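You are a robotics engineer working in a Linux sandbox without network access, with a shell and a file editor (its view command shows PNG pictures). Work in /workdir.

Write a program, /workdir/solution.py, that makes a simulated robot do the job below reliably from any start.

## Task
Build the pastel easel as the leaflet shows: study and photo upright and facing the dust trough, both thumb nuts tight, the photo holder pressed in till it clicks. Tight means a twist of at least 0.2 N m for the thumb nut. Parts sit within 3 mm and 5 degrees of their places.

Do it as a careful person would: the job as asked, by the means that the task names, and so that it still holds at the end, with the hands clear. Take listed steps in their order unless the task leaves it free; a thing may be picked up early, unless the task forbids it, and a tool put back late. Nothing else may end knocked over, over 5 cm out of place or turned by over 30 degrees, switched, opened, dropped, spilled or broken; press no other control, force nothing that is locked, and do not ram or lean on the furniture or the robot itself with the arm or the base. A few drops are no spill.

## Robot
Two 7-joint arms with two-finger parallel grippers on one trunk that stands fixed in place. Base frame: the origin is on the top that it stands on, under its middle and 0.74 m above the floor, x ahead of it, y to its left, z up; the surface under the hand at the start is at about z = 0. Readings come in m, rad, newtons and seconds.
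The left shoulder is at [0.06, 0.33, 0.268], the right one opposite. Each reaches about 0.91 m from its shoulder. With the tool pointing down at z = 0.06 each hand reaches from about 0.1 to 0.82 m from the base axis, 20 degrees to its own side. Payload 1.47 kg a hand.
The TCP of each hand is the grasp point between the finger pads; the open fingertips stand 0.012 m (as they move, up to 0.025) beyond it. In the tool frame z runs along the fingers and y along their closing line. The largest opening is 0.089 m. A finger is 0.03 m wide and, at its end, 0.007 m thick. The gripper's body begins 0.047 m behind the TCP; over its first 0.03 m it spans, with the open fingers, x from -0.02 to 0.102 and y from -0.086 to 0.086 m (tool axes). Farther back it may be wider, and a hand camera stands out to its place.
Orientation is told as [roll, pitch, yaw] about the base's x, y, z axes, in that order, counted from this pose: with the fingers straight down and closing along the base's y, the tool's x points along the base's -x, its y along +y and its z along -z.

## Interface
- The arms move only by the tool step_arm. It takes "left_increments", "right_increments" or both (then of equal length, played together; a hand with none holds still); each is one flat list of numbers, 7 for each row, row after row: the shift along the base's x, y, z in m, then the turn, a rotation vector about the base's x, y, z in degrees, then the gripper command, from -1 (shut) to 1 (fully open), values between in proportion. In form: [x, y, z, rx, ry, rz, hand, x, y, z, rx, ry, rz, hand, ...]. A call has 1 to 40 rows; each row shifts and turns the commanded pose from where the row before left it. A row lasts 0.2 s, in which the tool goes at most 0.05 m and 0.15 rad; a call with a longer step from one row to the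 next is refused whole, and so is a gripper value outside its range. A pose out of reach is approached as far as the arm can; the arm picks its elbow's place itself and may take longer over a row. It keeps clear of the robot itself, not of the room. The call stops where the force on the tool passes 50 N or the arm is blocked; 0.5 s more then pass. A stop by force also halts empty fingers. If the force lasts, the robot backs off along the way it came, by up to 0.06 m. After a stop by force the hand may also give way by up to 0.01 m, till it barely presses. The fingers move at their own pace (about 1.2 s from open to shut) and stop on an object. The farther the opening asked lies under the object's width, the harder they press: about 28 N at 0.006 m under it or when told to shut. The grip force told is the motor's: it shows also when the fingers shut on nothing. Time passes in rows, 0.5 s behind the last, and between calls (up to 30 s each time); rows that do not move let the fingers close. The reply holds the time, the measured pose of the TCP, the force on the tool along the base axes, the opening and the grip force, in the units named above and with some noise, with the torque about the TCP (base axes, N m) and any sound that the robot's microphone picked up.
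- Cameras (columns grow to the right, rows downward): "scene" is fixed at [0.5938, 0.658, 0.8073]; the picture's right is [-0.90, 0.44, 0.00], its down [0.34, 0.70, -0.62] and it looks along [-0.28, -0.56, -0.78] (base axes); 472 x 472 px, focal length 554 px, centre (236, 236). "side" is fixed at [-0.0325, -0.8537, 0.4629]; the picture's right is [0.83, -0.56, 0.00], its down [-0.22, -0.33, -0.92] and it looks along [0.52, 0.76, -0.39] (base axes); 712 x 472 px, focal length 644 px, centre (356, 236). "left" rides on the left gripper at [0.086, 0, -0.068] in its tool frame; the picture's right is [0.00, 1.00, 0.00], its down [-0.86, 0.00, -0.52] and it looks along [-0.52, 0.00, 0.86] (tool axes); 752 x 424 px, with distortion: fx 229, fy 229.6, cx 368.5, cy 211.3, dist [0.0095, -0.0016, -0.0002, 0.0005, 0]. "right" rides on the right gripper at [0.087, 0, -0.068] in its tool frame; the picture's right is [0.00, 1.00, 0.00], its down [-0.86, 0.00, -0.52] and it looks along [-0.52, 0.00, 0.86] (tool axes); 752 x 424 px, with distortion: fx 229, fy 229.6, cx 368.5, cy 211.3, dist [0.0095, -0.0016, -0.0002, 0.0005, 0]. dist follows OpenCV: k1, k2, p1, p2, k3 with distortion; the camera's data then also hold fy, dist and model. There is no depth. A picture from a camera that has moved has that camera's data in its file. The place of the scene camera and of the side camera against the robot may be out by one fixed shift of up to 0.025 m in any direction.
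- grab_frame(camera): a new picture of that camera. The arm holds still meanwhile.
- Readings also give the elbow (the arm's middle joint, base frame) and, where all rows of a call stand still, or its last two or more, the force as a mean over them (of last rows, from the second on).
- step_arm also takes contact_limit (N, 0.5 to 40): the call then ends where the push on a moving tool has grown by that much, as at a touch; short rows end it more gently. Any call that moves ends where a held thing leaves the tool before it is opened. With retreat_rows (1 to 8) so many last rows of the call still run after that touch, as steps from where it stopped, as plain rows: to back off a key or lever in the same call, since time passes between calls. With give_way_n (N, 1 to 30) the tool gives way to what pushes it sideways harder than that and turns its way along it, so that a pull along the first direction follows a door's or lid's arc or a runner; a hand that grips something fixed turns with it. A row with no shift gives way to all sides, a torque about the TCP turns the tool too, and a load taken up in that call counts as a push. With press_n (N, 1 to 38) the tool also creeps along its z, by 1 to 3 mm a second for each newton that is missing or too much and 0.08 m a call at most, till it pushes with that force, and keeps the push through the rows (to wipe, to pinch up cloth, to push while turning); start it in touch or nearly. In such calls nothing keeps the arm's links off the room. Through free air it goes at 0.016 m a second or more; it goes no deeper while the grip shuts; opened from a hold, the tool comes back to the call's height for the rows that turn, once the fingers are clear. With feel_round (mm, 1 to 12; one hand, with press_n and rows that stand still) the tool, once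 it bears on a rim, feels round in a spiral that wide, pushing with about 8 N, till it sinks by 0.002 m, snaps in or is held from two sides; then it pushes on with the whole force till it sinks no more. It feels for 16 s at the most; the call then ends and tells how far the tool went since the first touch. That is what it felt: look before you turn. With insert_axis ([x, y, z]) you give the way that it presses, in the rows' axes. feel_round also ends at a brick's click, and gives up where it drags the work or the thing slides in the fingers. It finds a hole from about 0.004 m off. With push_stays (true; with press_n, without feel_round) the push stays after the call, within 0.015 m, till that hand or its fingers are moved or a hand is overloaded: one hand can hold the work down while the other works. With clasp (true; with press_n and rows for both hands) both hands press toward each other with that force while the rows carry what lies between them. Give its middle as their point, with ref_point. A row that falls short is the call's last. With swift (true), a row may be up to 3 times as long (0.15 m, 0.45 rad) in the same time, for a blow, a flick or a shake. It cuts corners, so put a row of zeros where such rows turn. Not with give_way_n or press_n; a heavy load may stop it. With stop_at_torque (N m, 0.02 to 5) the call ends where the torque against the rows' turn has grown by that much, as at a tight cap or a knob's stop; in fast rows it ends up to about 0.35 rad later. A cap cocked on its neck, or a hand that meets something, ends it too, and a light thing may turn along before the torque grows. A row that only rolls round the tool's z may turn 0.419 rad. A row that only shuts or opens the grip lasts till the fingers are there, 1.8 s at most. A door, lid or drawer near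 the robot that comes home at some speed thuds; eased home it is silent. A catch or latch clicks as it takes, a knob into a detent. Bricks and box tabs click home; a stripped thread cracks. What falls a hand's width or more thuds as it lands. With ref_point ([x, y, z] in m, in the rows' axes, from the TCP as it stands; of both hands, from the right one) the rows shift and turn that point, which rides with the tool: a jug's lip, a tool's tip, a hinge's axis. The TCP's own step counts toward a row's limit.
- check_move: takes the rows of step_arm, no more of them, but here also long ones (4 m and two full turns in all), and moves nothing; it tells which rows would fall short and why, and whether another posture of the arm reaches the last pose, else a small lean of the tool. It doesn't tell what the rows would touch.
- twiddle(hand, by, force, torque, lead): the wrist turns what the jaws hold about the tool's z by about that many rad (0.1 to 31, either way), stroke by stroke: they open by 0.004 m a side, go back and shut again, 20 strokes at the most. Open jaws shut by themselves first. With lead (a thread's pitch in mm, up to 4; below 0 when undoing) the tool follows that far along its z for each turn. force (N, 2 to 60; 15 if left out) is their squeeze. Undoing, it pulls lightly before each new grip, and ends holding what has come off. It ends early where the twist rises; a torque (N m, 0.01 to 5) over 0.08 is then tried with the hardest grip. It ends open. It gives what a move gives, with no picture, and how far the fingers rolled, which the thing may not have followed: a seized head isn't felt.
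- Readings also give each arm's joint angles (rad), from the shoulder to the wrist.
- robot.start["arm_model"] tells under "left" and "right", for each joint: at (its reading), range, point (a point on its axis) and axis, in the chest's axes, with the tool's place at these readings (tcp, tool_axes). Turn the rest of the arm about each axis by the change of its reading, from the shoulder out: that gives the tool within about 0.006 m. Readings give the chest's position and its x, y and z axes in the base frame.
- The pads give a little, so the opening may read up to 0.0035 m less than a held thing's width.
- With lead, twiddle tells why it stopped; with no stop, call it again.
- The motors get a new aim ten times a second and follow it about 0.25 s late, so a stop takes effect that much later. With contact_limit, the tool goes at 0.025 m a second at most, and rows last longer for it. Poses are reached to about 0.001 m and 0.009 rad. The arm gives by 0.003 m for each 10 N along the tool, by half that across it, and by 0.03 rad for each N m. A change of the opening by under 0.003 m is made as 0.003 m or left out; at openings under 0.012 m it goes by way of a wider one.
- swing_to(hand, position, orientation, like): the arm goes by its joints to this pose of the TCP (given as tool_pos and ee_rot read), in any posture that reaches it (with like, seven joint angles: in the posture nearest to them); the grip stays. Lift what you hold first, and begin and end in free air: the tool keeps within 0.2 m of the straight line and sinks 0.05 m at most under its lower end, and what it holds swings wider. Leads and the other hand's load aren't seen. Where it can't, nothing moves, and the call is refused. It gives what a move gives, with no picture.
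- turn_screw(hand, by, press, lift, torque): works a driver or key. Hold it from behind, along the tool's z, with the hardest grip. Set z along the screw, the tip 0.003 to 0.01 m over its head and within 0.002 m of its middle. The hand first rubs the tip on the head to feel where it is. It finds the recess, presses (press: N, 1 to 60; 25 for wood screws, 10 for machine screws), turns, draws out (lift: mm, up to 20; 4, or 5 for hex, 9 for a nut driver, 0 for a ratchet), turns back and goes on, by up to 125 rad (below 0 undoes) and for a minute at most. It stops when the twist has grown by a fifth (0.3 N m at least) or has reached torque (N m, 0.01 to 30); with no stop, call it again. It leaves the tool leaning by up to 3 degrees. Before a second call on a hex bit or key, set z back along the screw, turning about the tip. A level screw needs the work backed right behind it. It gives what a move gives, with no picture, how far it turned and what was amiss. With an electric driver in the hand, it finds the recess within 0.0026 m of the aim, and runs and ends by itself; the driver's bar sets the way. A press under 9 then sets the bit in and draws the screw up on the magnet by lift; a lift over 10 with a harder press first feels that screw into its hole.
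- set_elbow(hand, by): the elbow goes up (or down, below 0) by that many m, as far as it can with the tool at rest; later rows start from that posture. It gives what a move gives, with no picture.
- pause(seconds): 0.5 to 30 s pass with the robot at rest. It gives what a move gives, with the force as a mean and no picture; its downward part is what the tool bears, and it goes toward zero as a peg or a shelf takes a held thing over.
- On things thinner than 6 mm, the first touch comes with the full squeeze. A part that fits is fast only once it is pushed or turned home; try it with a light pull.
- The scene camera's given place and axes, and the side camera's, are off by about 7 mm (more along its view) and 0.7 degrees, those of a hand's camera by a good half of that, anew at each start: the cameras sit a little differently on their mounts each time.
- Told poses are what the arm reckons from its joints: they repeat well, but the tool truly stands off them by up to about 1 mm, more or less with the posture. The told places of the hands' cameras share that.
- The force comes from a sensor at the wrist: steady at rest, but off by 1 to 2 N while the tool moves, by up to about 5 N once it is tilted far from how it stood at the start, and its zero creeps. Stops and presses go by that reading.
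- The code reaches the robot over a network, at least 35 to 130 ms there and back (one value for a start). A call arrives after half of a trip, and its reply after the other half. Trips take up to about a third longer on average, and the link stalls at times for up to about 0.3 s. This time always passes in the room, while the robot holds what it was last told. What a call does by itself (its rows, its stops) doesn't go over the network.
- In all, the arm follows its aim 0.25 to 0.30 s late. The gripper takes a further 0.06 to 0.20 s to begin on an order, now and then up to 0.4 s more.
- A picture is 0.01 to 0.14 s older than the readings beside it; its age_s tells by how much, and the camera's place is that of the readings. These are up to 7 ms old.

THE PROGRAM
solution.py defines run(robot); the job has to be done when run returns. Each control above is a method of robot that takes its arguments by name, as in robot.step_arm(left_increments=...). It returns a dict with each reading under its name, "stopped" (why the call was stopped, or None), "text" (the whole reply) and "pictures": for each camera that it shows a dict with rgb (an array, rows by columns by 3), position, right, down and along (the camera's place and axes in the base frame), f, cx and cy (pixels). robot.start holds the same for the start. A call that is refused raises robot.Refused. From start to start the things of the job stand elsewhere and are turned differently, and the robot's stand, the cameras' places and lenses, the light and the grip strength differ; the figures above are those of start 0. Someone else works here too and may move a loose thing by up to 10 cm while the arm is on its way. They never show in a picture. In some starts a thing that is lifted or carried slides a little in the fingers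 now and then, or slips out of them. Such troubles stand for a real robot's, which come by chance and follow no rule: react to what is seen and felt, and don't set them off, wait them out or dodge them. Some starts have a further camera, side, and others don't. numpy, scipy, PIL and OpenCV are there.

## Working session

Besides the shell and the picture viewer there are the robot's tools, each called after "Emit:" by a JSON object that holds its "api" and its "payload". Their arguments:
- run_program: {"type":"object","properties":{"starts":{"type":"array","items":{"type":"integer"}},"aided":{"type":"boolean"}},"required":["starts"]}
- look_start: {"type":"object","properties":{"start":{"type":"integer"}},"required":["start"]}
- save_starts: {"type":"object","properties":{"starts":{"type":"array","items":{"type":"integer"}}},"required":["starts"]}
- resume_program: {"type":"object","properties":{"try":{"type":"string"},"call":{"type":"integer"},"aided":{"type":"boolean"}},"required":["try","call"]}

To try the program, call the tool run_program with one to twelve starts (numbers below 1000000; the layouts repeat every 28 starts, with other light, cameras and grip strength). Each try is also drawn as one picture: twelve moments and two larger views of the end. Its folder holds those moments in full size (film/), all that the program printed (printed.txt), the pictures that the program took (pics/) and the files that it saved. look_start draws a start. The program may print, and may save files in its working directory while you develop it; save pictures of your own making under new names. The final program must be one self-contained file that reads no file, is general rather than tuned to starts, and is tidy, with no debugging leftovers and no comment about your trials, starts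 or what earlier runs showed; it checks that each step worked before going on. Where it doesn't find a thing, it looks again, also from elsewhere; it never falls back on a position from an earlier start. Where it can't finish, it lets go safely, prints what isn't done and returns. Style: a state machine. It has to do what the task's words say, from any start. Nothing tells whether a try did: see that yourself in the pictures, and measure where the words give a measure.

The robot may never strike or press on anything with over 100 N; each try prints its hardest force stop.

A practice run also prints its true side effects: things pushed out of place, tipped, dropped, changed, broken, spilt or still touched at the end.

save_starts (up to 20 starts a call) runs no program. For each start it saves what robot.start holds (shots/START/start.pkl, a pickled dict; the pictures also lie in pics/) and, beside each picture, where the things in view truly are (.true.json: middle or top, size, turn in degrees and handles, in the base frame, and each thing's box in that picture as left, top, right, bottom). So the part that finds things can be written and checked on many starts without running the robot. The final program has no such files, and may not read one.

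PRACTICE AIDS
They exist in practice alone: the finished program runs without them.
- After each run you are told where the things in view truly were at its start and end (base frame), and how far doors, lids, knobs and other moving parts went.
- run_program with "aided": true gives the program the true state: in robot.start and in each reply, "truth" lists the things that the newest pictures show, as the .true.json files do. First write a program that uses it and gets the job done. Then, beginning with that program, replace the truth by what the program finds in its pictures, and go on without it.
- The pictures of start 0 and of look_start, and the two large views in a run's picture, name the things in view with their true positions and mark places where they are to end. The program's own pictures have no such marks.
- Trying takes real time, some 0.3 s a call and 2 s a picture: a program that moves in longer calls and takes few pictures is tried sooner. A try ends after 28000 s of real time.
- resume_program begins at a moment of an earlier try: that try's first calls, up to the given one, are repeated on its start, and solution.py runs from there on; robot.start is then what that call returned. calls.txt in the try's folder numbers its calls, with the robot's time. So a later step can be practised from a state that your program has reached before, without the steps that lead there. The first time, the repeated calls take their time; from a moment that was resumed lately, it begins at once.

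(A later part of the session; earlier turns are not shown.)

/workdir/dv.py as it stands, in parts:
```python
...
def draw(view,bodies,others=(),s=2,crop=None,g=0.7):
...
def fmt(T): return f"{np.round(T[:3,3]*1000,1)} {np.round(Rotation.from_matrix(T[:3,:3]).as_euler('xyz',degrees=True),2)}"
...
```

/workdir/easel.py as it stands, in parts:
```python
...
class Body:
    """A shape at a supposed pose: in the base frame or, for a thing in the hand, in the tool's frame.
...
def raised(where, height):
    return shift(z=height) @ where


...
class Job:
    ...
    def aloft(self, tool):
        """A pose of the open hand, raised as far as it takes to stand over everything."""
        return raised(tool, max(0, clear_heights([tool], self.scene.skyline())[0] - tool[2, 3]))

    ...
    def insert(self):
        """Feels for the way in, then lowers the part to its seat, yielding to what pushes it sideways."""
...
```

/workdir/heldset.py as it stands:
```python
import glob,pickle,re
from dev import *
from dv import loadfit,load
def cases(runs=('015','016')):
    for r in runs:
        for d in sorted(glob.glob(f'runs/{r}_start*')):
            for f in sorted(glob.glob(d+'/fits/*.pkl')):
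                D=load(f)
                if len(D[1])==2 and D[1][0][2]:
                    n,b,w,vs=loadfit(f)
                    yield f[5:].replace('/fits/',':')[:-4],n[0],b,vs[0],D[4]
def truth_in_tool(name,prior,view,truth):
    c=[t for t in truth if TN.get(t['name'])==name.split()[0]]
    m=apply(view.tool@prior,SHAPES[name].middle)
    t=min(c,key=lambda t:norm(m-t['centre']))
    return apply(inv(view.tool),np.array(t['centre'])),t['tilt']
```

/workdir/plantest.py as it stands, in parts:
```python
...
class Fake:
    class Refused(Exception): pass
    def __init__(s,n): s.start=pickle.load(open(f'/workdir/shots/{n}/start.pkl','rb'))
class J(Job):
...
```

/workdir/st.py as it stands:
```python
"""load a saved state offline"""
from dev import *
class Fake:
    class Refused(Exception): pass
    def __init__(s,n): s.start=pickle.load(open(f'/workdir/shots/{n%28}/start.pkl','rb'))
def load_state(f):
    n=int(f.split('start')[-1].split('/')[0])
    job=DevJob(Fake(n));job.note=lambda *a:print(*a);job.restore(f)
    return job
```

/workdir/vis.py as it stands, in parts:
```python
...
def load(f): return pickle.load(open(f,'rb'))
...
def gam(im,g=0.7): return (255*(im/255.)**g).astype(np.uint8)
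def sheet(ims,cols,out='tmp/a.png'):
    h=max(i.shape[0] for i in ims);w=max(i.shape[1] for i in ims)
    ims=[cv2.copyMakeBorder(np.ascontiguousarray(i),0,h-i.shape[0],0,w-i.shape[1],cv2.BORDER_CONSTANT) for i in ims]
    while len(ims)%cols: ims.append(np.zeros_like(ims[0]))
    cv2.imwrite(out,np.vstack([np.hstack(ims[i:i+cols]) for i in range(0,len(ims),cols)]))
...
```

```bash
cd /workdir && for s in 13 19; do ./lg 016 $s "== PRESS holder" | grep -v '^       ' | head -24; done; for s in 2 10 11; do echo --- $s; ./lg 015 $s "== AIM holder" | grep -v '^       [bplsn][aoetu]' | head -34; done
```

```text
[343] == PRESS holder call 211
[344]    aim 0.0 0.0 [ 0.6 -0.1 14.2] [ 0.1 -0.1  0.1] [-0.4  0.2  0.2] [-0.04 -0.07 -0.03] 0.032
[346]    touch [0.6 0.1 9.8] [ 0.1 -0.1  0.1] [-0.5  0.5  0.8] [-0.03 -0.06 -0.02] 0.032
[348]    touch [0.7 0.6 8.1] [ 0.1 -0.1  0.1] [-0.5  0.5  0.9] [-0.04 -0.06 -0.03] 0.032
[351]    touch [0.8 0.5 5.4] [ 0.1 -0.1  0.1] [-0.6  0.5  1. ] [-0.03 -0.05 -0.03] 0.032
[354]    touch [0.6 0.9 4.1] [ 0.1 -0.1  0.1] [-0.3  0.1  1.6] [ 0.   -0.03 -0.02] 0.032
[358]    free [0.5 1.5 3.6] [-0.6  0.   0.1] [-1.1  1.8 27.1] [ 0.49  0.35 -0.07] 0.032
[358]    HEARD ['heard: snap']
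[361]    free [ 0.2  1.2 -2.7] [0.5 0.2 0. ] [-1.8  1.1 39.7] [0.59 0.38 0.  ] 0.032
[361]   fit 38 
      *holder  sup 0.28 n  33 off [-1.4 -0.1 -0.3  0.  -0.  -0. ] err [-1.2  0.5 -1.5] yaw -0.4 tilt 0.5/1 
      *holder  sup 0.60 n  36 off [-3.1 -0.1  0.3  0.  -1.8 -0. ] err [-3.3  0.6 -0.2] yaw -0.4 tilt 1.4/1
[361] == RELEASE holder call 219
[364] SETBACK RELEASE the arm fell short
[364] == RECOVER holder call 221
[377]   fit 39
[377] DROPPED photo holder [0.291, 0.061, 0.2] -141.0 1 hand (np.float64(0.3212), np.float64(0.0252), np.float64(0.2584))
[377] == PLAN trough call 230
[377] plan trough 1.49 right 1 0
[377] == APPROACH trough call 230
[392] SETBACK APPROACH the arm fell short
[392] == RECOVER trough call 237
[396] nolook the arm fell short
[396]   fit 40
[348] == PRESS holder call 210
[349]    aim 0.0 0.0 [ 0.1 -0.4 13.6] [-0.4  0.  -0.1] [ 0.1 -0.7  0.1] [ 0.05  0.01 -0.06] 0.0321
[351]    touch [ 0.1 -0.2  9.5] [-0.4  0.   0. ] [-0.3 -0.4 -0.2] [ 0.02 -0.01  0.  ] 0.0321
[353]    touch [ 0.6 -0.1  7.6] [-0.2 -0.  -0.1] [-0.2 -1.1 -1. ] [ 0.03  0.02 -0.05] 0.0321
[356]    touch [ 0.8 -0.3  5.1] [-0.3 -0.3 -0.3] [ 0.2 -0.4 -0.2] [-0.07  0.09 -0.09] 0.0321
[356]    HEARD ['heard: snap']
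[359]    free [ 2.9 -0.4  0.8] [-0.9 -0.3  0.2] [-2.5  1.1 17.9] [-0.29  0.25 -0.09] 0.0321
[362]    free [ 2.8 -0.2  0.6] [-0.6 -0.5 -0.3] [-3.6  1.7 36.6] [-0.44  0.5  -0.09] 0.0321
[362]    STOPPED stopped in row 9 (left hand): the force on the tool passed its limit at 52 N (the readings are from after the stop); the commanded pose is now the measured one
[364]    touch [ 2.  -0.  -1.1] [-0.5 -0.2 -0. ] [-0.9  0.2  1.3] [0.   0.09 0.02] 0.0321
[364]   fit 38 
      *holder  sup 0.09 n  55 off [ 0.8  0.   0.2 -0.   0.   0. ] err [-1.3 -1.  -2.1] yaw -0.5 tilt 0.5/0 
      *holder  sup 0.41 n  65 off [-3.6  0.1  0.7 -0.   9.4  0. ] err [-1.4 -1.  -0.3] yaw -0.5 tilt 8.9/0
[364] == RELEASE holder call 218
[367] == CHECK holder call 220
[371]   fit 39 
[371] CHECK holder 0.8 [-0.1 -0.9 -0.4] [0.  0.1 0.1]
[371] == PLAN photo call 223
[373] plan photo 0.14 left 0 0
[373] == APPROACH photo call 224
[381]   fit 40 
[381] == GRASP photo call 230
[388] shut 0.0019 [ 0.  -1.1 -0.4] 24.2
[390] lift None 0.0019 [ 0.1 -0.9 -0.4]
--- 2
[739] == AIM holder call 280
[751]   fit 46 
      *holder  sup 0.92 n  32 off [-0.1 -0.   0.1 -0.  -0.   0. ] err [-1.  -0.4  1. ] yaw -1.1 tilt 0.2/0 
      *holder  sup 0.94 n  32 off [-1.  -0.   0.8 -0.   1.3  0. ] err [-1.8 -0.4  0.8] yaw -1.1 tilt 1.2/0
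[751]   fit 47 
       rail    sup 0.77 n 133 off [ 0.  -0.4 -0.3 -0.   0.   0. ] err [ 0.1 -0.2  0.5] yaw 0.0 tilt 0.4/0 
[752]   fit 48 
      *holder  sup 0.93 n  32 off [-0.3 -0.   0.  -0.  -0.   0. ] err [-1.1 -0.2  0.5] yaw -1.1 tilt 0.2/0 
      *holder  sup 0.94 n  32 off [-1.2 -0.   0.7 -0.   1.2  0. ] err [-1.9 -0.2  0.3] yaw -1.1 tilt 1.1/0
[752]   fit 49 
       rail    sup 0.84 n 131 off [-0.1 -0.1 -0.2 -0.1  0.  -0.1] err [-0.1 -0.3  0.4] yaw -0.0 tilt 0.0/0 
[752] == INSERT holder call 287
[754]    aim 0.0 0.0 [-0.4  0.4 14.7] [-0.1 -0.2 -0.1] [-0.2 -0.5 -0.4] [ 0.07 -0.02  0.04] 0.0319
[756]    touch [ 0.  -0.1  9.2] [-0.1 -0.2 -0.1] [-0.1 -0.6 -1.3] [ 0.07 -0.02  0.03] 0.0319
[758]    aim 0.0 1.3 [-0.4  0.8 14. ] [-0.1 -0.2 -0.1] [ 0.  -0.5 -0.5] [ 0.09 -0.01  0.05] 0.0319
[760]    touch [-0.3  0.4  9.9] [-0.4 -0.  -0.2] [ 0.5 -0.4 -0.2] [ 0.09 -0.03  0.04] 0.0319
[761]    aim 1.1 0.7 [ 0.6  0.4 14.1] [-0.1 -0.   0. ] [-0.2 -0.7 -0.5] [ 0.11 -0.03  0.04] 0.0319
[764]    touch [ 0.1  0.4 10.2] [-0.2  0.5 -0.2] [ 2.7 -0.7  0.1] [ 0.07 -0.15 -0.04] 0.0319
[765]    aim 1.1 -0.6 [ 0.7 -0.5 13.6] [-0.2  0.2  0.1] [-0.2 -0.6 -0.6] [ 0.11 -0.03  0.04] 0.0319
[767]    touch [-0.1 -0.2 10.4] [-0.2  0.3 -0.1] [ 0.8 -1.3 -0.4] [ 0.07 -0.04  0.03] 0.0319
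[769]    aim 0.0 -1.3 [-0.2 -2.1 13.5] [-0.2  0.2  0.1] [-0.2 -0.6 -0.5] [ 0.1  -0.03  0.04] 0.0319
[771]    touch [-0.4 -1.7 11.1] [-0.2  0.3 -0. ] [-0.2 -0.6 -0.1] [ 0.1  -0.04  0.04] 0.0319
[773]    aim -1.1 -0.7 [-1.3 -0.3 14. ] [-0.1 -0.2 -0. ] [-0.1 -0.3 -0.5] [ 0.07 -0.02  0.04] 0.0319
[774]    touch [-0.3 -0.3  9.9] [ 0.  -0.4  0. ] [-2.8 -0.2 -0.5] [0.06 0.08 0.08] 0.0319
[776]    aim -1.1 0.7 [-0.8  0.6 14.2] [-0.1 -0.2 -0. ] [-0.1 -0.5 -0.4] [ 0.08 -0.02  0.03] 0.0319
[778]    touch [-0.2  0.4  9.7] [-0.1 -0.3  0. ] [-0.6  0.  -0.5] [0.09 0.02 0.06] 0.0319
[780]    aim 0.0 2.6 [ 0.3  2.5 14.2] [-0.1 -0.2 -0. ] [-0.2 -0.6 -0.5] [ 0.11 -0.03  0.04] 0.0319
[782]    touch [ 0.   2.7 11.2] [-0.1 -0.2 -0. ] [-0.2 -0.5  0. ] [ 0.08 -0.01  0.04] 0.0319
[784]    aim 1.5 2.1 [ 1.4  2.  14.1] [-0.1 -0.2 -0. ] [ 0.  -0.4 -0.4] [ 0.07 -0.01  0.05] 0.0319
[786]    touch [ 1.2  2.2 11.2] [-0.1 -0.3  0. ] [-0.4 -0.4  0.1] [ 0.1  -0.02  0.03] 0.0319
[788]    aim 2.5 0.8 [ 2.9  1.  14. ] [-0.1 -0.3 -0. ] [-0.2 -0.5 -0.6] [ 0.11 -0.04  0.03] 0.0319
[789]    touch [ 2.7  1.1 11.3] [-0.1 -0.3 -0. ] [ 0.  -0.4  0.1] [ 0.08 -0.01  0.04] 0.0319
[791]    aim 2.5 -0.8 [ 3.  -0.4 13.8] [-0.1 -0.3 -0. ] [-0.1 -0.5 -0.6] [ 0.1  -0.02  0.04] 0.0319
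[793]    touch [ 3.1 -0.9 11.3] [-0.1 -0.   0.2] [-0.2 -0.4  0.3] [0.08 0.   0.05] 0.0319
--- 10
[762] == AIM holder call 278
[769]   fit 46 
      *holder  sup 0.86 n  34 off [-0.2 -0.   0.2 -0.  -0.   0. ] err [-0.2 -0.3  0.6] yaw 0.5 tilt 0.2/1 
      *holder  sup 0.94 n  36 off [-1.6 -0.   1.9 -0.  -0.5  0. ] err [-2.4 -0.4  0.5] yaw 0.5 tilt 0.3/1
[769]   fit 47 
       rail    sup 0.84 n 139 off [ 0.1  0.2 -0.2  0.   0.   0.1] err [ 0.1 -0.3  0.7] yaw -0.1 tilt 0.9/0 
[771]   fit 48 
      *holder  sup 0.87 n  34 off [-0.2 -0.1  0.2  0.  -0.   0. ] err [-0.3 -0.4  1.2] yaw -0.1 tilt 0.2/1 
      *holder  sup 0.94 n  36 off [-1.6 -0.1  1.9 -0.   0.1  0. ] err [-2.5 -0.5  1. ] yaw -0.1 tilt 0.3/1
[771]   fit 49 
       rail    sup 0.88 n 144 off [-0.  -0.  -0.2  0.1  0.1  0. ] err [0.3 0.4 0.7] yaw 0.3 tilt 0.9/0 
[771] == INSERT holder call 284
[772]    aim 0.0 0.0 [-0.6 -0.1 14.3] [0.2 0.1 0.1] [-1.6  0.  -0.2] [ 0.   -0.18  0.19] 0.0319
[774]    touch [-0.3 -0.  10.1] [0.2 0.1 0.1] [-1.8 -0.2 -0.1] [ 0.02 -0.14  0.16] 0.0319
[776]    aim 0.0 1.3 [ 0.4  0.5 13.9] [ 0.2 -0.   0.2] [-1.6 -0.2 -0.1] [ 0.03 -0.17  0.17] 0.0319
[778]    touch [-0.3  0.6 10.1] [0.2 0.1 0.1] [-2.3  0.2  0.2] [ 0.04 -0.17  0.16] 0.0319
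[780]    aim 1.1 0.7 [ 1.2  0.6 14.2] [ 0.2 -0.   0.2] [-1.8  0.1  0.3] [ 0.02 -0.23  0.21] 0.0319
[782]    touch [ 1.5  0.7 11.1] [0.  0.1 0.1] [-1.8 -0.1  0.8] [ 0.01 -0.19  0.19] 0.0319
[784]    aim 1.1 -0.6 [ 1.5 -0.8 14.1] [0.2 0.1 0.1] [-1.8 -0.1  0.2] [ 0.03 -0.21  0.2 ] 0.0319
[786]    touch [ 2.  -0.7 11.2] [ 0.2 -0.   0.2] [-1.6 -0.2  0.5] [ 0.02 -0.2   0.19] 0.0319
[788]    aim 0.0 -1.3 [ 0.2 -0.9 14.4] [ 0.2 -0.   0.2] [-1.6 -0.1 -0.2] [ 0.01 -0.16  0.18] 0.0319
[790]    touch [-0.1 -0.8 10.3] [0.2 0.1 0.2] [-2.7  1.5  1.5] [ 0.05 -0.17  0.18] 0.0319
[792]    aim -1.1 -0.7 [-1.3 -1.1 14.7] [-0.1 -0.2  0.1] [-1.6 -0.1  0. ] [ 0.02 -0.18  0.18] 0.0319
[794]    touch [-0.2 -0.5 10.3] [-0.1 -0.3  0.2] [-0.7 -0.4 -0.2] [ 0.01 -0.21  0.19] 0.0319
[796]    aim -1.1 0.7 [-1.   0.5 14.5] [-0.1 -0.2  0. ] [-1.7 -0.3  0. ] [ 0.04 -0.2   0.18] 0.0319
[798]    touch [-0.6  0.3  9.4] [-0.2 -0.2  0. ] [-1.6 -0.7  0.4] [-0.02 -0.2   0.2 ] 0.0319
[800]    aim 0.0 2.6 [ 0.1  2.7 14.7] [-0.1 -0.2  0.1] [-1.6 -0.3 -0.2] [ 0.03 -0.18  0.18] 0.0319
[802]    touch [-0.   2.7 11.2] [-0.2 -0.2  0.1] [-1.7 -0.2  0.7] [ 0.04 -0.19  0.18] 0.0319
[804]    aim 1.5 2.1 [ 2.1  2.  14.2] [-0.1 -0.2  0. ] [-2.2  0.  -0.1] [ 0.   -0.25  0.24] 0.0319
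[806]    touch [ 2.2  1.9 11.3] [-0.2 -0.2  0.1] [-1.7  0.   0.6] [ 0.   -0.21  0.22] 0.0319
[808]    aim 2.5 0.8 [ 2.9  1.2 14.3] [-0.1 -0.2  0.1] [-1.5  0.1  0. ] [ 0.   -0.17  0.18] 0.0319
[809]    touch [ 2.4  0.9 11.1] [-0.2 -0.2  0.1] [-1.5  0.   0.8] [ 0.03 -0.19  0.18] 0.0319
[811]    aim 2.5 -0.8 [ 2.  -0.4 14.3] [0.2 0.2 0. ] [-1.7  0.1 -0.2] [-0.01 -0.19  0.19] 0.0319
[813]    touch [ 2.4 -0.1 11.2] [0.  0.2 0. ] [-1.8 -0.1  0.8] [ 0.02 -0.21  0.2 ] 0.0319
--- 11
[803] == AIM holder call 319
[814]   fit 46 
      *holder  sup 0.80 n  45 off [-0.2  0.  -0.   0.  -0.1 -0. ] err [-0.3  0.3 -1.5] yaw -0.0 tilt 0.2/1 
      *holder  sup 0.83 n  46 off [-1.7 -0.   2.1 -0.  -1.7  0. ] err [ 0.2  0.4 -4.2] yaw -0.1 tilt 1.8/1
[814]   fit 47 
       rail    sup 0.84 n  77 off [-0.1  0.1  0.  -0.   0.  -0. ] err [-0.8  1.5 -0.4] yaw 0.2 tilt 0.9/0 
[815]   fit 48 
      *holder  sup 0.80 n  45 off [-0.1  0.  -0.   0.  -0.1 -0. ] err [ 0.2  0.4 -1.1] yaw 0.5 tilt 0.2/1 
      *holder  sup 0.83 n  47 off [-1.5 -0.   2.  -0.  -1.7  0. ] err [ 0.8  0.4 -3.6] yaw 0.4 tilt 1.7/1
[815]   fit 49 
       rail    sup 0.88 n  78 off [-0. -0. -0.  0.  0.  0.] err [-0.9  1.2 -0.4] yaw 0.2 tilt 1.1/0 
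[815] == INSERT holder call 325
[816]    aim 0.0 0.0 [-0.1  0.4 14.3] [ 0.1 -0.2  0.2] [ 1.8 -0.1 -0.5] [0.06 0.14 0.23] 0.0319
[819]    touch [-0.9 -0.5  9.3] [-0.  -0.1  0.2] [ 2.9  0.2 -0.4] [0.06 0.1  0.2 ] 0.0319
[821]    aim 0.0 1.3 [-0.   1.  13.8] [ 0.1 -0.2  0.2] [ 1.7  0.  -0.6] [0.08 0.13 0.21] 0.0319
[823]    touch [-0.1  1.1 10.1] [-0.  -0.1  0.1] [1.8 0.2 0.2] [0.07 0.12 0.21] 0.0319
[825]    aim 1.1 0.7 [ 0.9  0.6 14.2] [ 0.1 -0.2  0.2] [ 1.7  0.  -0.7] [0.08 0.12 0.21] 0.0319
[827]    touch [ 0.9  0.7 10.4] [-0.  -0.2  0.2] [1.8 0.  0.1] [0.08 0.14 0.22] 0.0319
[829]    aim 1.1 -0.6 [ 0.6 -0.2 13.7] [ 0.1 -0.2  0.2] [ 1.6 -0.2 -0.5] [0.08 0.12 0.2 ] 0.0319
[831]    touch [ 1.1 -0.7 10.3] [-0.  -0.1  0.1] [ 1.8 -0.1 -0.1] [0.07 0.11 0.2 ] 0.0319
[833]    aim 0.0 -1.3 [-0.7 -1.2 14.4] [ 0.1 -0.1  0.1] [ 1.6  0.1 -0.6] [0.06 0.13 0.2 ] 0.0319
[835]    touch [-0.1 -1.6  9.7] [ 0.1 -0.   0.2] [ 2.  -0.1 -0.4] [0.07 0.12 0.21] 0.0319
[837]    aim -1.1 -0.7 [-1.  -1.2 13.5] [ 0.1 -0.   0.2] [ 1.6  0.  -0.5] [0.05 0.11 0.19] 0.0319
[839]    touch [-1.2 -0.6  9.1] [0.1 0.1 0.1] [ 1.8 -0.3  0.2] [0.07 0.12 0.18] 0.0319
[841]    aim -1.1 0.7 [-1.4  1.  13.4] [ 0.1 -0.   0.2] [ 1.5  0.  -0.5] [0.04 0.11 0.2 ] 0.0319
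[843]    touch [-1.2  0.2  8.4] [-0.  -0.   0.2] [ 1.9  0.4 -0.7] [0.09 0.13 0.21] 0.0319
[846]    aim 0.0 2.6 [-0.4  2.4 14.1] [ 0.  -0.   0.2] [ 1.8  0.  -0.5] [0.05 0.14 0.24] 0.0319
[848]    touch [-0.6  2.8 10.3] [ 0.  -0.   0.2] [2.  0.  0.2] [0.09 0.16 0.24] 0.0319
[850]    aim 1.5 2.1 [ 1.8  1.9 13.9] [ 0.1 -0.   0.2] [ 1.8 -0.1 -0.6] [0.07 0.14 0.22] 0.0319
[852]    touch [ 1.5  1.8 10.2] [-0.  -0.   0.2] [ 1.8 -0.3  0.2] [0.06 0.14 0.23] 0.0319
[854]    aim 2.5 0.8 [ 2.5  1.3 14.3] [ 0.1 -0.   0.2] [ 1.8  0.  -0.5] [0.05 0.14 0.21] 0.0319
[855]    touch [ 2.4  1.4 10.3] [-0.  -0.   0.2] [ 1.8 -0.1  0.1] [0.08 0.14 0.21] 0.0319
[858]    aim 2.5 -0.8 [ 2.6 -1.2 14.6] [ 0.1 -0.   0.2] [ 1.6 -0.2 -0.5] [0.07 0.13 0.2 ] 0.0319
[860]    touch [ 3.  -1.3 10.3] [-0.  -0.   0.2] [ 1.6 -0.1  0. ] [0.08 0.12 0.22] 0.0319
```

```bash
cd /workdir && sed -n 230,242p runs/016_start13/calls.txt | cut -c1-400; ls runs/016_start13/states | tail -12; cat runs/016_start13/printed.txt | tail -5
```

```text
230 376.8 s grab_frame
231 377.6 s check_move
232 384.0 s step_arm
233 384.1 s check_move
234 387.9 s step_arm
235 388.0 s grab_frame
236 388.1 s check_move
237 391.9 s step_arm
238 392.1 s check_move
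239 396.1 s step_arm
240 396.5 s check_move
241 400.7 s step_arm
242 400.8 s check_move
0199_GRASP.pkl
0205_AIM.pkl
0211_PRESS.pkl
0219_RELEASE.pkl
0221_RECOVER.pkl
0230_APPROACH.pkl
0230_PLAN.pkl
0237_RECOVER.pkl
0239_APPROACH.pkl
0239_PLAN.pkl
0247_GRASP.pkl
0253_AIM.pkl
                ~~~~~~~~~~^^^^^^
  File "/workdir/easel.py", line 1152, in easel
    where = self.where[name]
            ~~~~~~~~~~^^^^^^
KeyError: 'holder'
```

```bash
cd /workdir && cat > tmp/h.py <<'E'
import glob,pickle
for s in (7,8,13,19):
    for f in sorted(glob.glob(f'runs/016_start{s}/fits/*.pkl'))[35:46]:
        t=pickle.load(open(f,'rb'))[4]
        print(s,f[-7:],[(x['name'][:9],x['centre'],x['foot_top_z'],x['yaw'],x['tilt']) for x in t if x['name'] in('photo holder','top rail','small photo card')])
E
python tmp/h.py | cut -c1-260
```

```text
7 036.pkl [('top rail', [0.388, 0.007, 0.187], [0.18, 0.194], 95.0, 0), ('small pho', [0.42, 0.23, 0.044], [0.014, 0.074], -89.0, 1), ('photo hol', [0.389, 0.006, 0.218], [0.202, 0.235], -86.0, 1)]
7 037.pkl [('top rail', [0.388, 0.007, 0.187], [0.18, 0.194], 95.0, 0), ('small pho', [0.42, 0.23, 0.044], [0.014, 0.074], -89.0, 1), ('photo hol', [0.389, 0.006, 0.218], [0.202, 0.235], -86.0, 1)]
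7 038.pkl [('top rail', [0.39, 0.006, 0.187], [0.18, 0.194], 95.0, 0), ('small pho', [0.42, 0.23, 0.044], [0.014, 0.074], -89.0, 1), ('photo hol', [0.39, 0.006, 0.2], [0.183, 0.217], -86.0, 2)]
7 039.pkl [('top rail', [0.389, 0.007, 0.187], [0.18, 0.194], 95.0, 0), ('small pho', [0.42, 0.23, 0.044], [0.014, 0.074], -89.0, 1), ('photo hol', [0.39, 0.007, 0.2], [0.183, 0.217], -86.0, 2)]
7 040.pkl [('top rail', [0.389, 0.007, 0.187], [0.18, 0.194], 95.0, 0), ('small pho', [0.42, 0.23, 0.044], [0.014, 0.074], -89.0, 1), ('photo hol', [0.39, 0.007, 0.2], [0.183, 0.217], -86.0, 2)]
7 041.pkl [('top rail', [0.389, 0.007, 0.187], [0.18, 0.194], 95.0, 0), ('small pho', [0.42, 0.23, 0.044], [0.014, 0.074], -89.0, 1), ('photo hol', [0.39, 0.007, 0.2], [0.183, 0.217], -86.0, 2)]
8 036.pkl [('top rail', [0.341, 0.025, 0.187], [0.18, 0.194], -48.0, 0), ('small pho', [0.323, 0.268, 0.044], [0.014, 0.074], -109.0, 1), ('photo hol', [0.343, 0.026, 0.224], [0.207, 0.241], -48.0, 3)]
8 037.pkl [('top rail', [0.341, 0.025, 0.187], [0.18, 0.194], -48.0, 0), ('small pho', [0.323, 0.268, 0.044], [0.014, 0.074], -109.0, 1), ('photo hol', [0.343, 0.026, 0.224], [0.207, 0.241], -48.0, 3)]
8 038.pkl [('top rail', [0.342, 0.025, 0.187], [0.18, 0.194], -48.0, 0), ('small pho', [0.323, 0.268, 0.044], [0.014, 0.074], -109.0, 1), ('photo hol', [0.343, 0.026, 0.2], [0.183, 0.217], -48.0, 3)]
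8 039.pkl [('top rail', [0.341, 0.025, 0.187], [0.18, 0.194], -48.0, 0), ('small pho', [0.323, 0.268, 0.044], [0.014, 0.074], -109.0, 1), ('photo hol', [0.342, 0.025, 0.2], [0.183, 0.217], -48.0, 3)]
8 040.pkl [('top rail', [0.341, 0.025, 0.187], [0.18, 0.194], -48.0, 0), ('small pho', [0.323, 0.268, 0.044], [0.014, 0.074], -109.0, 1), ('photo hol', [0.342, 0.025, 0.2], [0.183, 0.217], -48.0, 3)]
8 041.pkl [('top rail', [0.341, 0.025, 0.187], [0.18, 0.194], -48.0, 0), ('small pho', [0.323, 0.268, 0.044], [0.014, 0.074], -109.0, 1), ('photo hol', [0.342, 0.025, 0.2], [0.183, 0.217], -48.0, 3)]
13 036.pkl [('top rail', [0.292, 0.061, 0.187], [0.18, 0.194], 39.0, 0), ('small pho', [0.334, 0.359, 0.044], [0.014, 0.074], -97.0, 1), ('photo hol', [0.292, 0.061, 0.219], [0.202, 0.235], -141.0, 1)]
13 037.pkl [('top rail', [0.292, 0.061, 0.187], [0.18, 0.194], 39.0, 0), ('small pho', [0.334, 0.359, 0.044], [0.014, 0.074], -97.0, 1), ('photo hol', [0.292, 0.061, 0.219], [0.202, 0.235], -141.0, 1)]
13 038.pkl [('top rail', [0.292, 0.061, 0.187], [0.18, 0.194], 38.0, 0), ('small pho', [0.334, 0.359, 0.044], [0.014, 0.074], -97.0, 1), ('photo hol', [0.292, 0.06, 0.2], [0.183, 0.216], -141.0, 1)]
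13 039.pkl [('top rail', [0.291, 0.061, 0.187], [0.18, 0.194], 38.0, 0), ('small pho', [0.334, 0.359, 0.044], [0.014, 0.074], -97.0, 1), ('photo hol', [0.291, 0.061, 0.2], [0.183, 0.216], -141.0, 1)]
13 040.pkl [('top rail', [0.291, 0.061, 0.187], [0.18, 0.194], 38.0, 0), ('small pho', [0.334, 0.359, 0.044], [0.014, 0.074], -97.0, 1), ('photo hol', [0.291, 0.061, 0.2], [0.183, 0.216], -141.0, 1)]
13 041.pkl [('top rail', [0.291, 0.061, 0.187], [0.18, 0.194], 38.0, 0), ('small pho', [0.334, 0.359, 0.044], [0.014, 0.074], -97.0, 1), ('photo hol', [0.291, 0.061, 0.2], [0.183, 0.216], -141.0, 1)]
13 042.pkl [('top rail', [0.291, 0.061, 0.187], [0.18, 0.194], 38.0, 0), ('small pho', [0.334, 0.359, 0.044], [0.014, 0.074], -97.0, 1), ('photo hol', [0.291, 0.061, 0.2], [0.183, 0.216], -141.0, 1)]
19 036.pkl [('top rail', [0.263, -0.031, 0.187], [0.18, 0.194], 153.0, 0), ('small pho', [0.372, 0.259, 0.044], [0.014, 0.074], -110.0, 1), ('photo hol', [0.264, -0.031, 0.218], [0.202, 0.235], -25.0, 0)]
19 037.pkl [('top rail', [0.263, -0.031, 0.187], [0.18, 0.194], 153.0, 0), ('small pho', [0.372, 0.259, 0.044], [0.014, 0.074], -110.0, 1), ('photo hol', [0.264, -0.031, 0.218], [0.202, 0.235], -25.0, 0)]
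19 038.pkl [('top rail', [0.265, -0.031, 0.187], [0.18, 0.194], 153.0, 0), ('small pho', [0.372, 0.259, 0.044], [0.014, 0.074], -110.0, 1), ('photo hol', [0.265, -0.031, 0.2], [0.183, 0.216], -26.0, 0)]
19 039.pkl [('top rail', [0.264, -0.031, 0.187], [0.18, 0.194], 153.0, 0), ('small pho', [0.372, 0.259, 0.044], [0.014, 0.074], -110.0, 1), ('photo hol', [0.264, -0.031, 0.2], [0.183, 0.216], -26.0, 0)]
19 040.pkl [('top rail', [0.264, -0.031, 0.187], [0.18, 0.194], 153.0, 0), ('small pho', [0.372, 0.259, 0.044], [0.014, 0.074], -110.0, 1), ('photo hol', [0.264, -0.031, 0.2], [0.183, 0.216], -26.0, 0)]
19 041.pkl [('top rail', [0.264, -0.031, 0.187], [0.18, 0.194], 153.0, 0), ('small pho', [0.264, -0.032, 0.276], [0.246, 0.306], 154.0, 0), ('photo hol', [0.264, -0.031, 0.2], [0.183, 0.216], -26.0, 0)]
19 042.pkl [('top rail', [0.264, -0.031, 0.187], [0.18, 0.194], 153.0, 0), ('small pho', [0.264, -0.032, 0.276], [0.246, 0.306], 154.0, 0), ('photo hol', [0.264, -0.031, 0.2], [0.183, 0.216], -26.0, 0)]
19 043.pkl [('top rail', [0.264, -0.031, 0.187], [0.18, 0.194], 153.0, 0), ('small pho', [0.264, -0.031, 0.254], [0.223, 0.284], 154.0, 0), ('photo hol', [0.264, -0.031, 0.2], [0.183, 0.216], -26.0, 0)]
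19 044.pkl [('top rail', [0.264, -0.031, 0.187], [0.18, 0.194], 153.0, 0), ('small pho', [0.264, -0.031, 0.254], [0.223, 0.284], 154.0, 0), ('photo hol', [0.264, -0.031, 0.2], [0.183, 0.216], -26.0, 0)]
19 045.pkl [('top rail', [0.265, -0.031, 0.187], [0.18, 0.194], 153.0, 0), ('small pho', [0.265, -0.031, 0.231], [0.201, 0.261], 154.0, 0), ('photo hol', [0.264, -0.031, 0.2], [0.183, 0.216], -26.0, 0)]
19 046.pkl [('top rail', [0.265, -0.031, 0.187], [0.18, 0.194], 153.0, 0), ('small pho', [0.265, -0.031, 0.231], [0.201, 0.261], 154.0, 0), ('photo hol', [0.264, -0.031, 0.2], [0.183, 0.216], -26.0, 0)]
```

```bash
cd /workdir && cat > tmp/s.py <<'E'
import sys; sys.path.insert(0,'/workdir')
from st import *
for f in ('0230_APPROACH','0237_RECOVER','0239_PLAN'):
    d=pickle.load(open(f'runs/016_start13/states/{f}.pkl','rb'))
    print(f,fmt(d['arms']['right'][4]@DOWN), fmt(d['arms']['left'][4]@DOWN))
print({k:fmt(v) for k,v in d['where'].items() if k in('base','rest','stand')})
E
python tmp/s.py; ls runs/016_start13/pics | tail -20
```

```text
0230_APPROACH [ 250.1 -620.   359.8] [  0.    -0.02 160.03] [321.3  25.3 270.1] [  0.02  -0.04 -60.08]
0237_RECOVER [ 395.3 -358.7   89.1] [  0.57   0.4  174.29] [250. 620. 360.] [   0.02   -0.04 -160.06]
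0239_PLAN [ 393.  -358.8  265.6] [ -0.52  -0.57 -90.3 ] [250. 620. 360.] [   0.02   -0.04 -160.06]
{'base': '[269.7  88.8   0.9] [   0.08    0.03 -141.89]', 'rest': '[ 394. -189.    0.] [  0.   0. -90.]', 'stand': '[316.6 420.    0. ] [  0.   0. -97.]'}
242_left.json
242_left.png
244_left.json
244_left.png
253_left.json
253_left.png
258_left.json
258_left.png
262_left.json
262_left.png
265_left.json
265_left.png
270_right.json
270_right.png
280_left.json
280_left.png
283_left.json
283_left.png
294_left.json
294_left.png
```

```bash
cd /workdir && ls runs/016_start13/film runs/016_start13/pics | tr '\n' ' '; cat runs/016_start13/pics/235_right.json | head -c 900; cat > tmp/s.py <<'E'
import sys; sys.path.insert(0,'/workdir')
from st import *
D=pickle.load(open('runs/016_start13/fits/040.pkl','rb'))
print(D[0],len(D[3]))
job=load_state('runs/016_start13/states/0230_APPROACH.pkl')
print(fmt(job.where['trough']), fmt(job.where['trough']@job.choice.grip.tool@DOWN))
pick=job.where['trough']@job.choice.grip.tool
print(fmt(job.aloft(raised(pick,0.05))@DOWN))
E
python tmp/s.py
```

```text
runs/016_start13/film: 00_0s.png 01_24s.png 02_56s.png 03_76s.png 04_102s.png 05_126s.png 06_163s.png 07_191s.png 08_243s.png 09_291s.png 10_372s.png 11_426s.png  runs/016_start13/pics: 000_left.json 000_left.png 000_right.json 000_right.png 000_scene.json 000_scene.png 000_side.json 000_side.png 006_right.json 006_right.png 009_right.json 009_right.png 013_right.json 013_right.png 021_left.json 021_left.png 024_left.json 024_left.png 028_left.json 028_left.png 033_left.json 033_left.png 036_left.json 036_left.png 049_left.json 049_left.png 051_left.json 051_left.png 065_left.json 065_left.png 068_left.json 068_left.png 072_left.json 072_left.png 084_left.json 084_left.png 086_left.json 086_left.png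 099_left.json 099_left.png 107_right.json 107_right.png 110_right.json 110_right.png 121_right.json 121_right.png 124_right.json 124_right.png 147_right.json 147_right.png 153_left.json 153_left.png 156_left.json 156_left.png 167_left.json 167_left.png 169_left.json 169_left.png 188_left.json 188_left.png 194_right.json 194_right.png 197_right.json 197_right.png 208_right.json 208_right.png 210_right.json 210_right.png 222_right.json 222_right.png 228_left.json 228_left.png 231_left.json 231_left.png 242_left.json 242_left.png 244_left.json 244_left.png 253_left.json 253_left.png 258_left.json 258_left.png 262_left.json 262_left.png 265_left.json 265_left.png 270_right.json 270_right.png 280_left.json 280_left.png 283_left.json 283_left.png 294_left.json 294_left.png ['drop'] 0
[ 394. -343.    0.] [ 0.  0. -6.] [ 392.4 -358.3   35.3] [  0.   0. 174.]
[ 392.4 -358.3   85.3] [  0.   0. 174.]cat: runs/016_start13/pics/235_right.json: No such file or directory
```

```bash
cd /workdir && cat > tmp/v.py <<'E'
import sys; sys.path.insert(0,'/workdir')
from vis import *
D=load('runs/009_start17/data.pkl')
print(type(D),len(D)); 
x=D[0] if isinstance(D,list) else D
print(x.keys() if isinstance(x,dict) else [type(a) for a in x])
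E
python tmp/v.py; cat runs/009_start17/solution.py | head -60; grep -h searched runs/01[56]*/log.txt
```

```text
<class 'dict'> 3
dict_keys(['pics', 'log', 'start'])
import sys,os,time,pickle
sys.path.insert(0,'/workdir')
from easel import *
def run(robot):
    t0=time.time()
    rig=Rig(robot); log=[]; pics=[]
    def go(arm,goal):
        for way in arm.chain.arcs(arm.pose,goal):
            q=arm.chain.follow(arm.joints,way)
            if q is not None: break
        else:
            print('no way'); return
        ok=arm.can_follow(way[1:])
        if not ok: print(robot.check_move(**{arm.side+'_increments':sum(arm.rows(way[1:])[:40],[])})['text'])
        q0=arm.joints
        st=arm.move(*way[1:],still=2)
        log.append((arm.side,q0,way,arm.joints))
        print(arm.side,ok,st,np.round(q[-1]-arm.joints,2),np.round(arm.joints,2),np.round(apart(arm.pose,goal),3))
    def look(arm,tag):
        pic=robot.grab_frame(camera=arm.side)['pictures'][arm.side]
        pics.append(dict(tag=tag,side=arm.side,pic=pic,tool=arm.pose,gap=arm.gap,joints=arm.joints,other=rig.other(arm).joints))
    base=[t for t in robot.start['truth'] if t['name']=='easel base'][0]['centre']
    for a in rig.arms:
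        if a.pose[2,3]<0.33: a.move(shift(z=0.33-a.pose[2,3])@a.pose,still=0)
    def park(a): go(a,hand_pose((0.27,0.62*a.sign,0.36),a.sign*150*DEG))
    park(rig.right)
    for a in rig.arms:
        s=a.sign
        for y,yaw in ((0.47,250),(0.36,90),(0.17,90),(0.0,90)):
            go(a,hand_pose((0.33,s*y,0.33),s*yaw*DEG)); look(a,'survey')
        az=a.chain.polar(shift(*base))[0]
        for rel in (60,180,300):
            go(a,hand_pose((base[0],base[1],0.235),az+s*rel*DEG)); look(a,'cal')
        if a is rig.left: park(a)
    pickle.dump(dict(pics=pics,log=log,start={k:v for k,v in robot.start.items()}),open('data.pkl','wb'))
    print(time.time()-t0)
[343] searched [ 350.9 -582.7 -732. ] [90.  0. 47.]
```

```bash
cd /workdir && cat > tmp/v.py <<'E'
import sys; sys.path.insert(0,'/workdir')
from vis import *
ims=[]
for n in range(28):
    s=load(f'shots/{n}/start.pkl');im=np.ascontiguousarray(s['pictures']['scene']['rgb'][:,:,::-1])
    im=cv2.resize(im,(280,280),interpolation=cv2.INTER_AREA);cv2.putText(im,str(n),(4,18),0,.6,(0,255,255),2);ims.append(im)
sheet(ims,7)
E
python tmp/v.py
```

```text
(no output)
```

View /workdir/tmp/a.png

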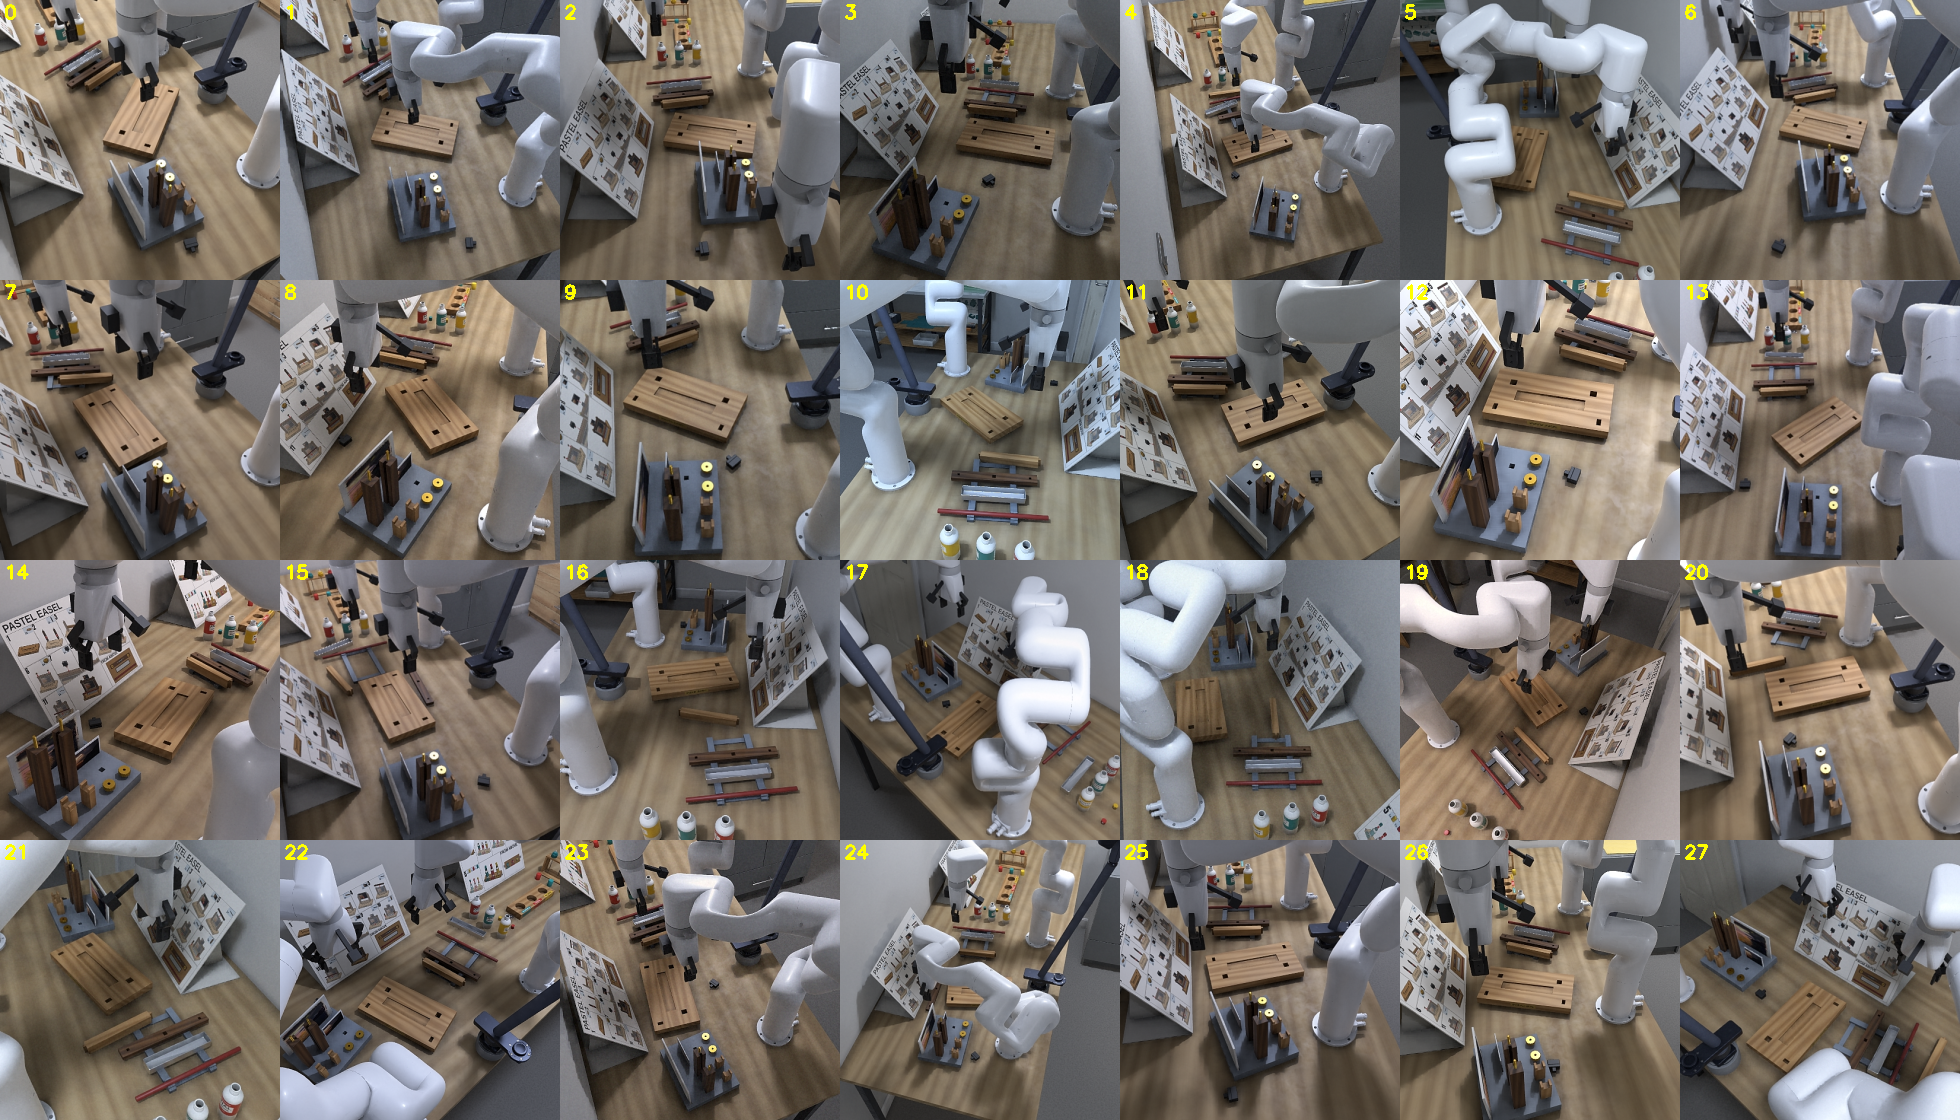

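```bash
cd /workdir && cat > tmp/v.py <<'E'
import sys; sys.path.insert(0,'/workdir')
from vis import *
D=load('runs/009_start17/data.pkl')
sheet([cv2.resize(gam(p['pic']['rgb'][:,:,::-1]),None,fx=.66,fy=.66,interpolation=cv2.INTER_AREA) for p in D['pics'] if p['tag']=='survey'],4)
E
python tmp/v.py
```

```text
(no output)
```

View /workdir/tmp/a.png

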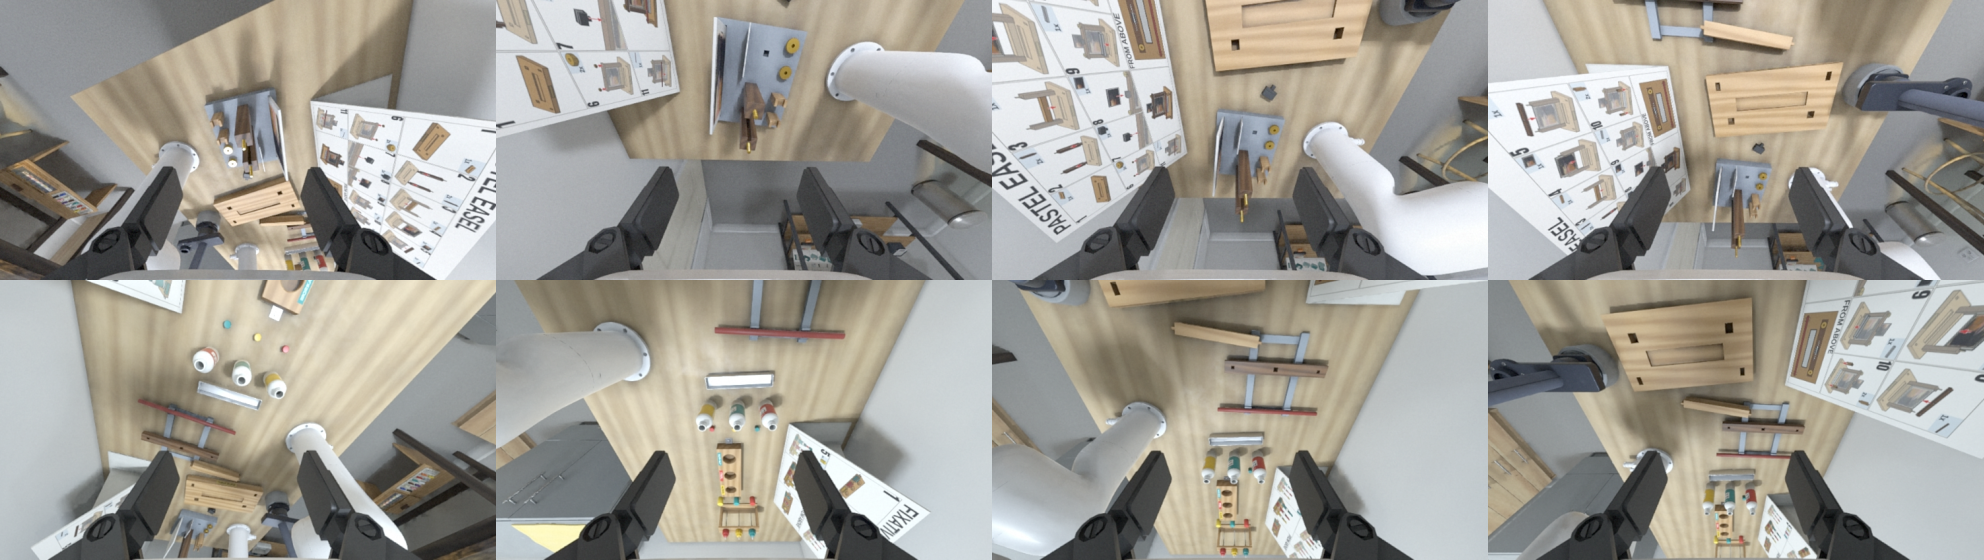

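```bash
cd /workdir && cat > tmp/v.py <<'E'
import sys; sys.path.insert(0,'/workdir')
from heldset import *
ims=[]
for tag,name,b,v,truth in cases():
    if name=='study' and tag.split(':')[0] in('016_start9','015_start11','015_start10','016_start7') and len(ims)<8:
        body=Body(STUDY,b[0][1],held=True)
        im=draw(v,[body],s=2)[::-1,::-1]
        ims.append(im[:,640:840]); ims.append(gam(up(v.rgb[:,:,::-1].astype(np.uint8),2),0.7)[:,640:840])
        print(tag,fmt(b[0][1]))
sheet(ims,8)
E
python tmp/v.py
```

```text
Traceback (most recent call last):
  File "/workdir/tmp/v.py", line 8, in <module>
    ims.append(im[:,640:840]); ims.append(gam(up(v.rgb[:,:,::-1].astype(np.uint8),2),0.7)[:,640:840])
                                          ^^^
NameError: name 'gam' is not defined
```

View /workdir/tmp/a.png

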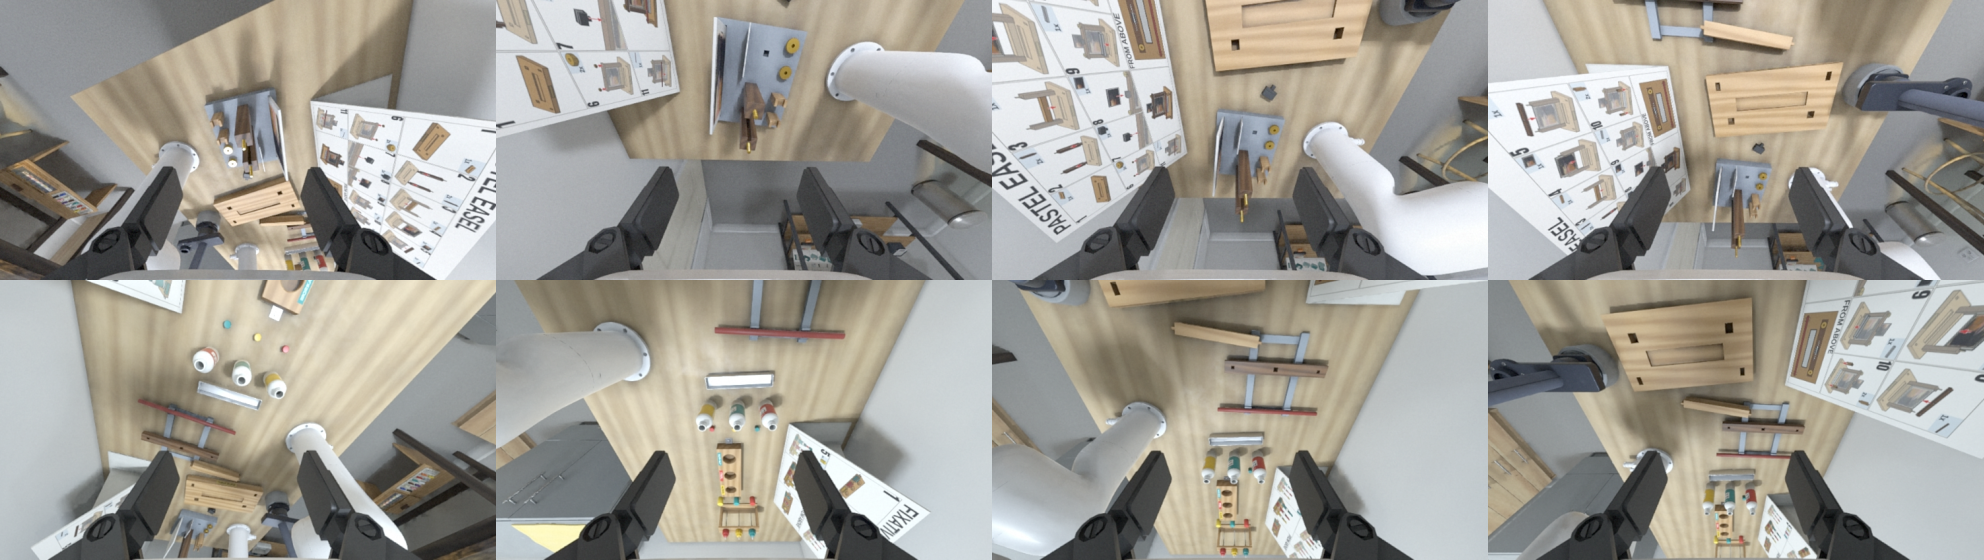

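```bash
cd /workdir && sed -i 's/^from heldset import \*/from heldset import *\nfrom vis import */' tmp/v.py && python tmp/v.py
```

```text
015_start10:022 [-29.7   0.5 117.4] [179.88   0.     0.07]
015_start10:024 [-28.3   0.1 117.6] [-179.97    0.1    -0.03]
015_start11:022 [-28.2   0.4 116.7] [-179.91    0.1  -179.85]
015_start11:024 [-27.9  -0.  116.7] [ 179.9     0.04 -179.86]
```

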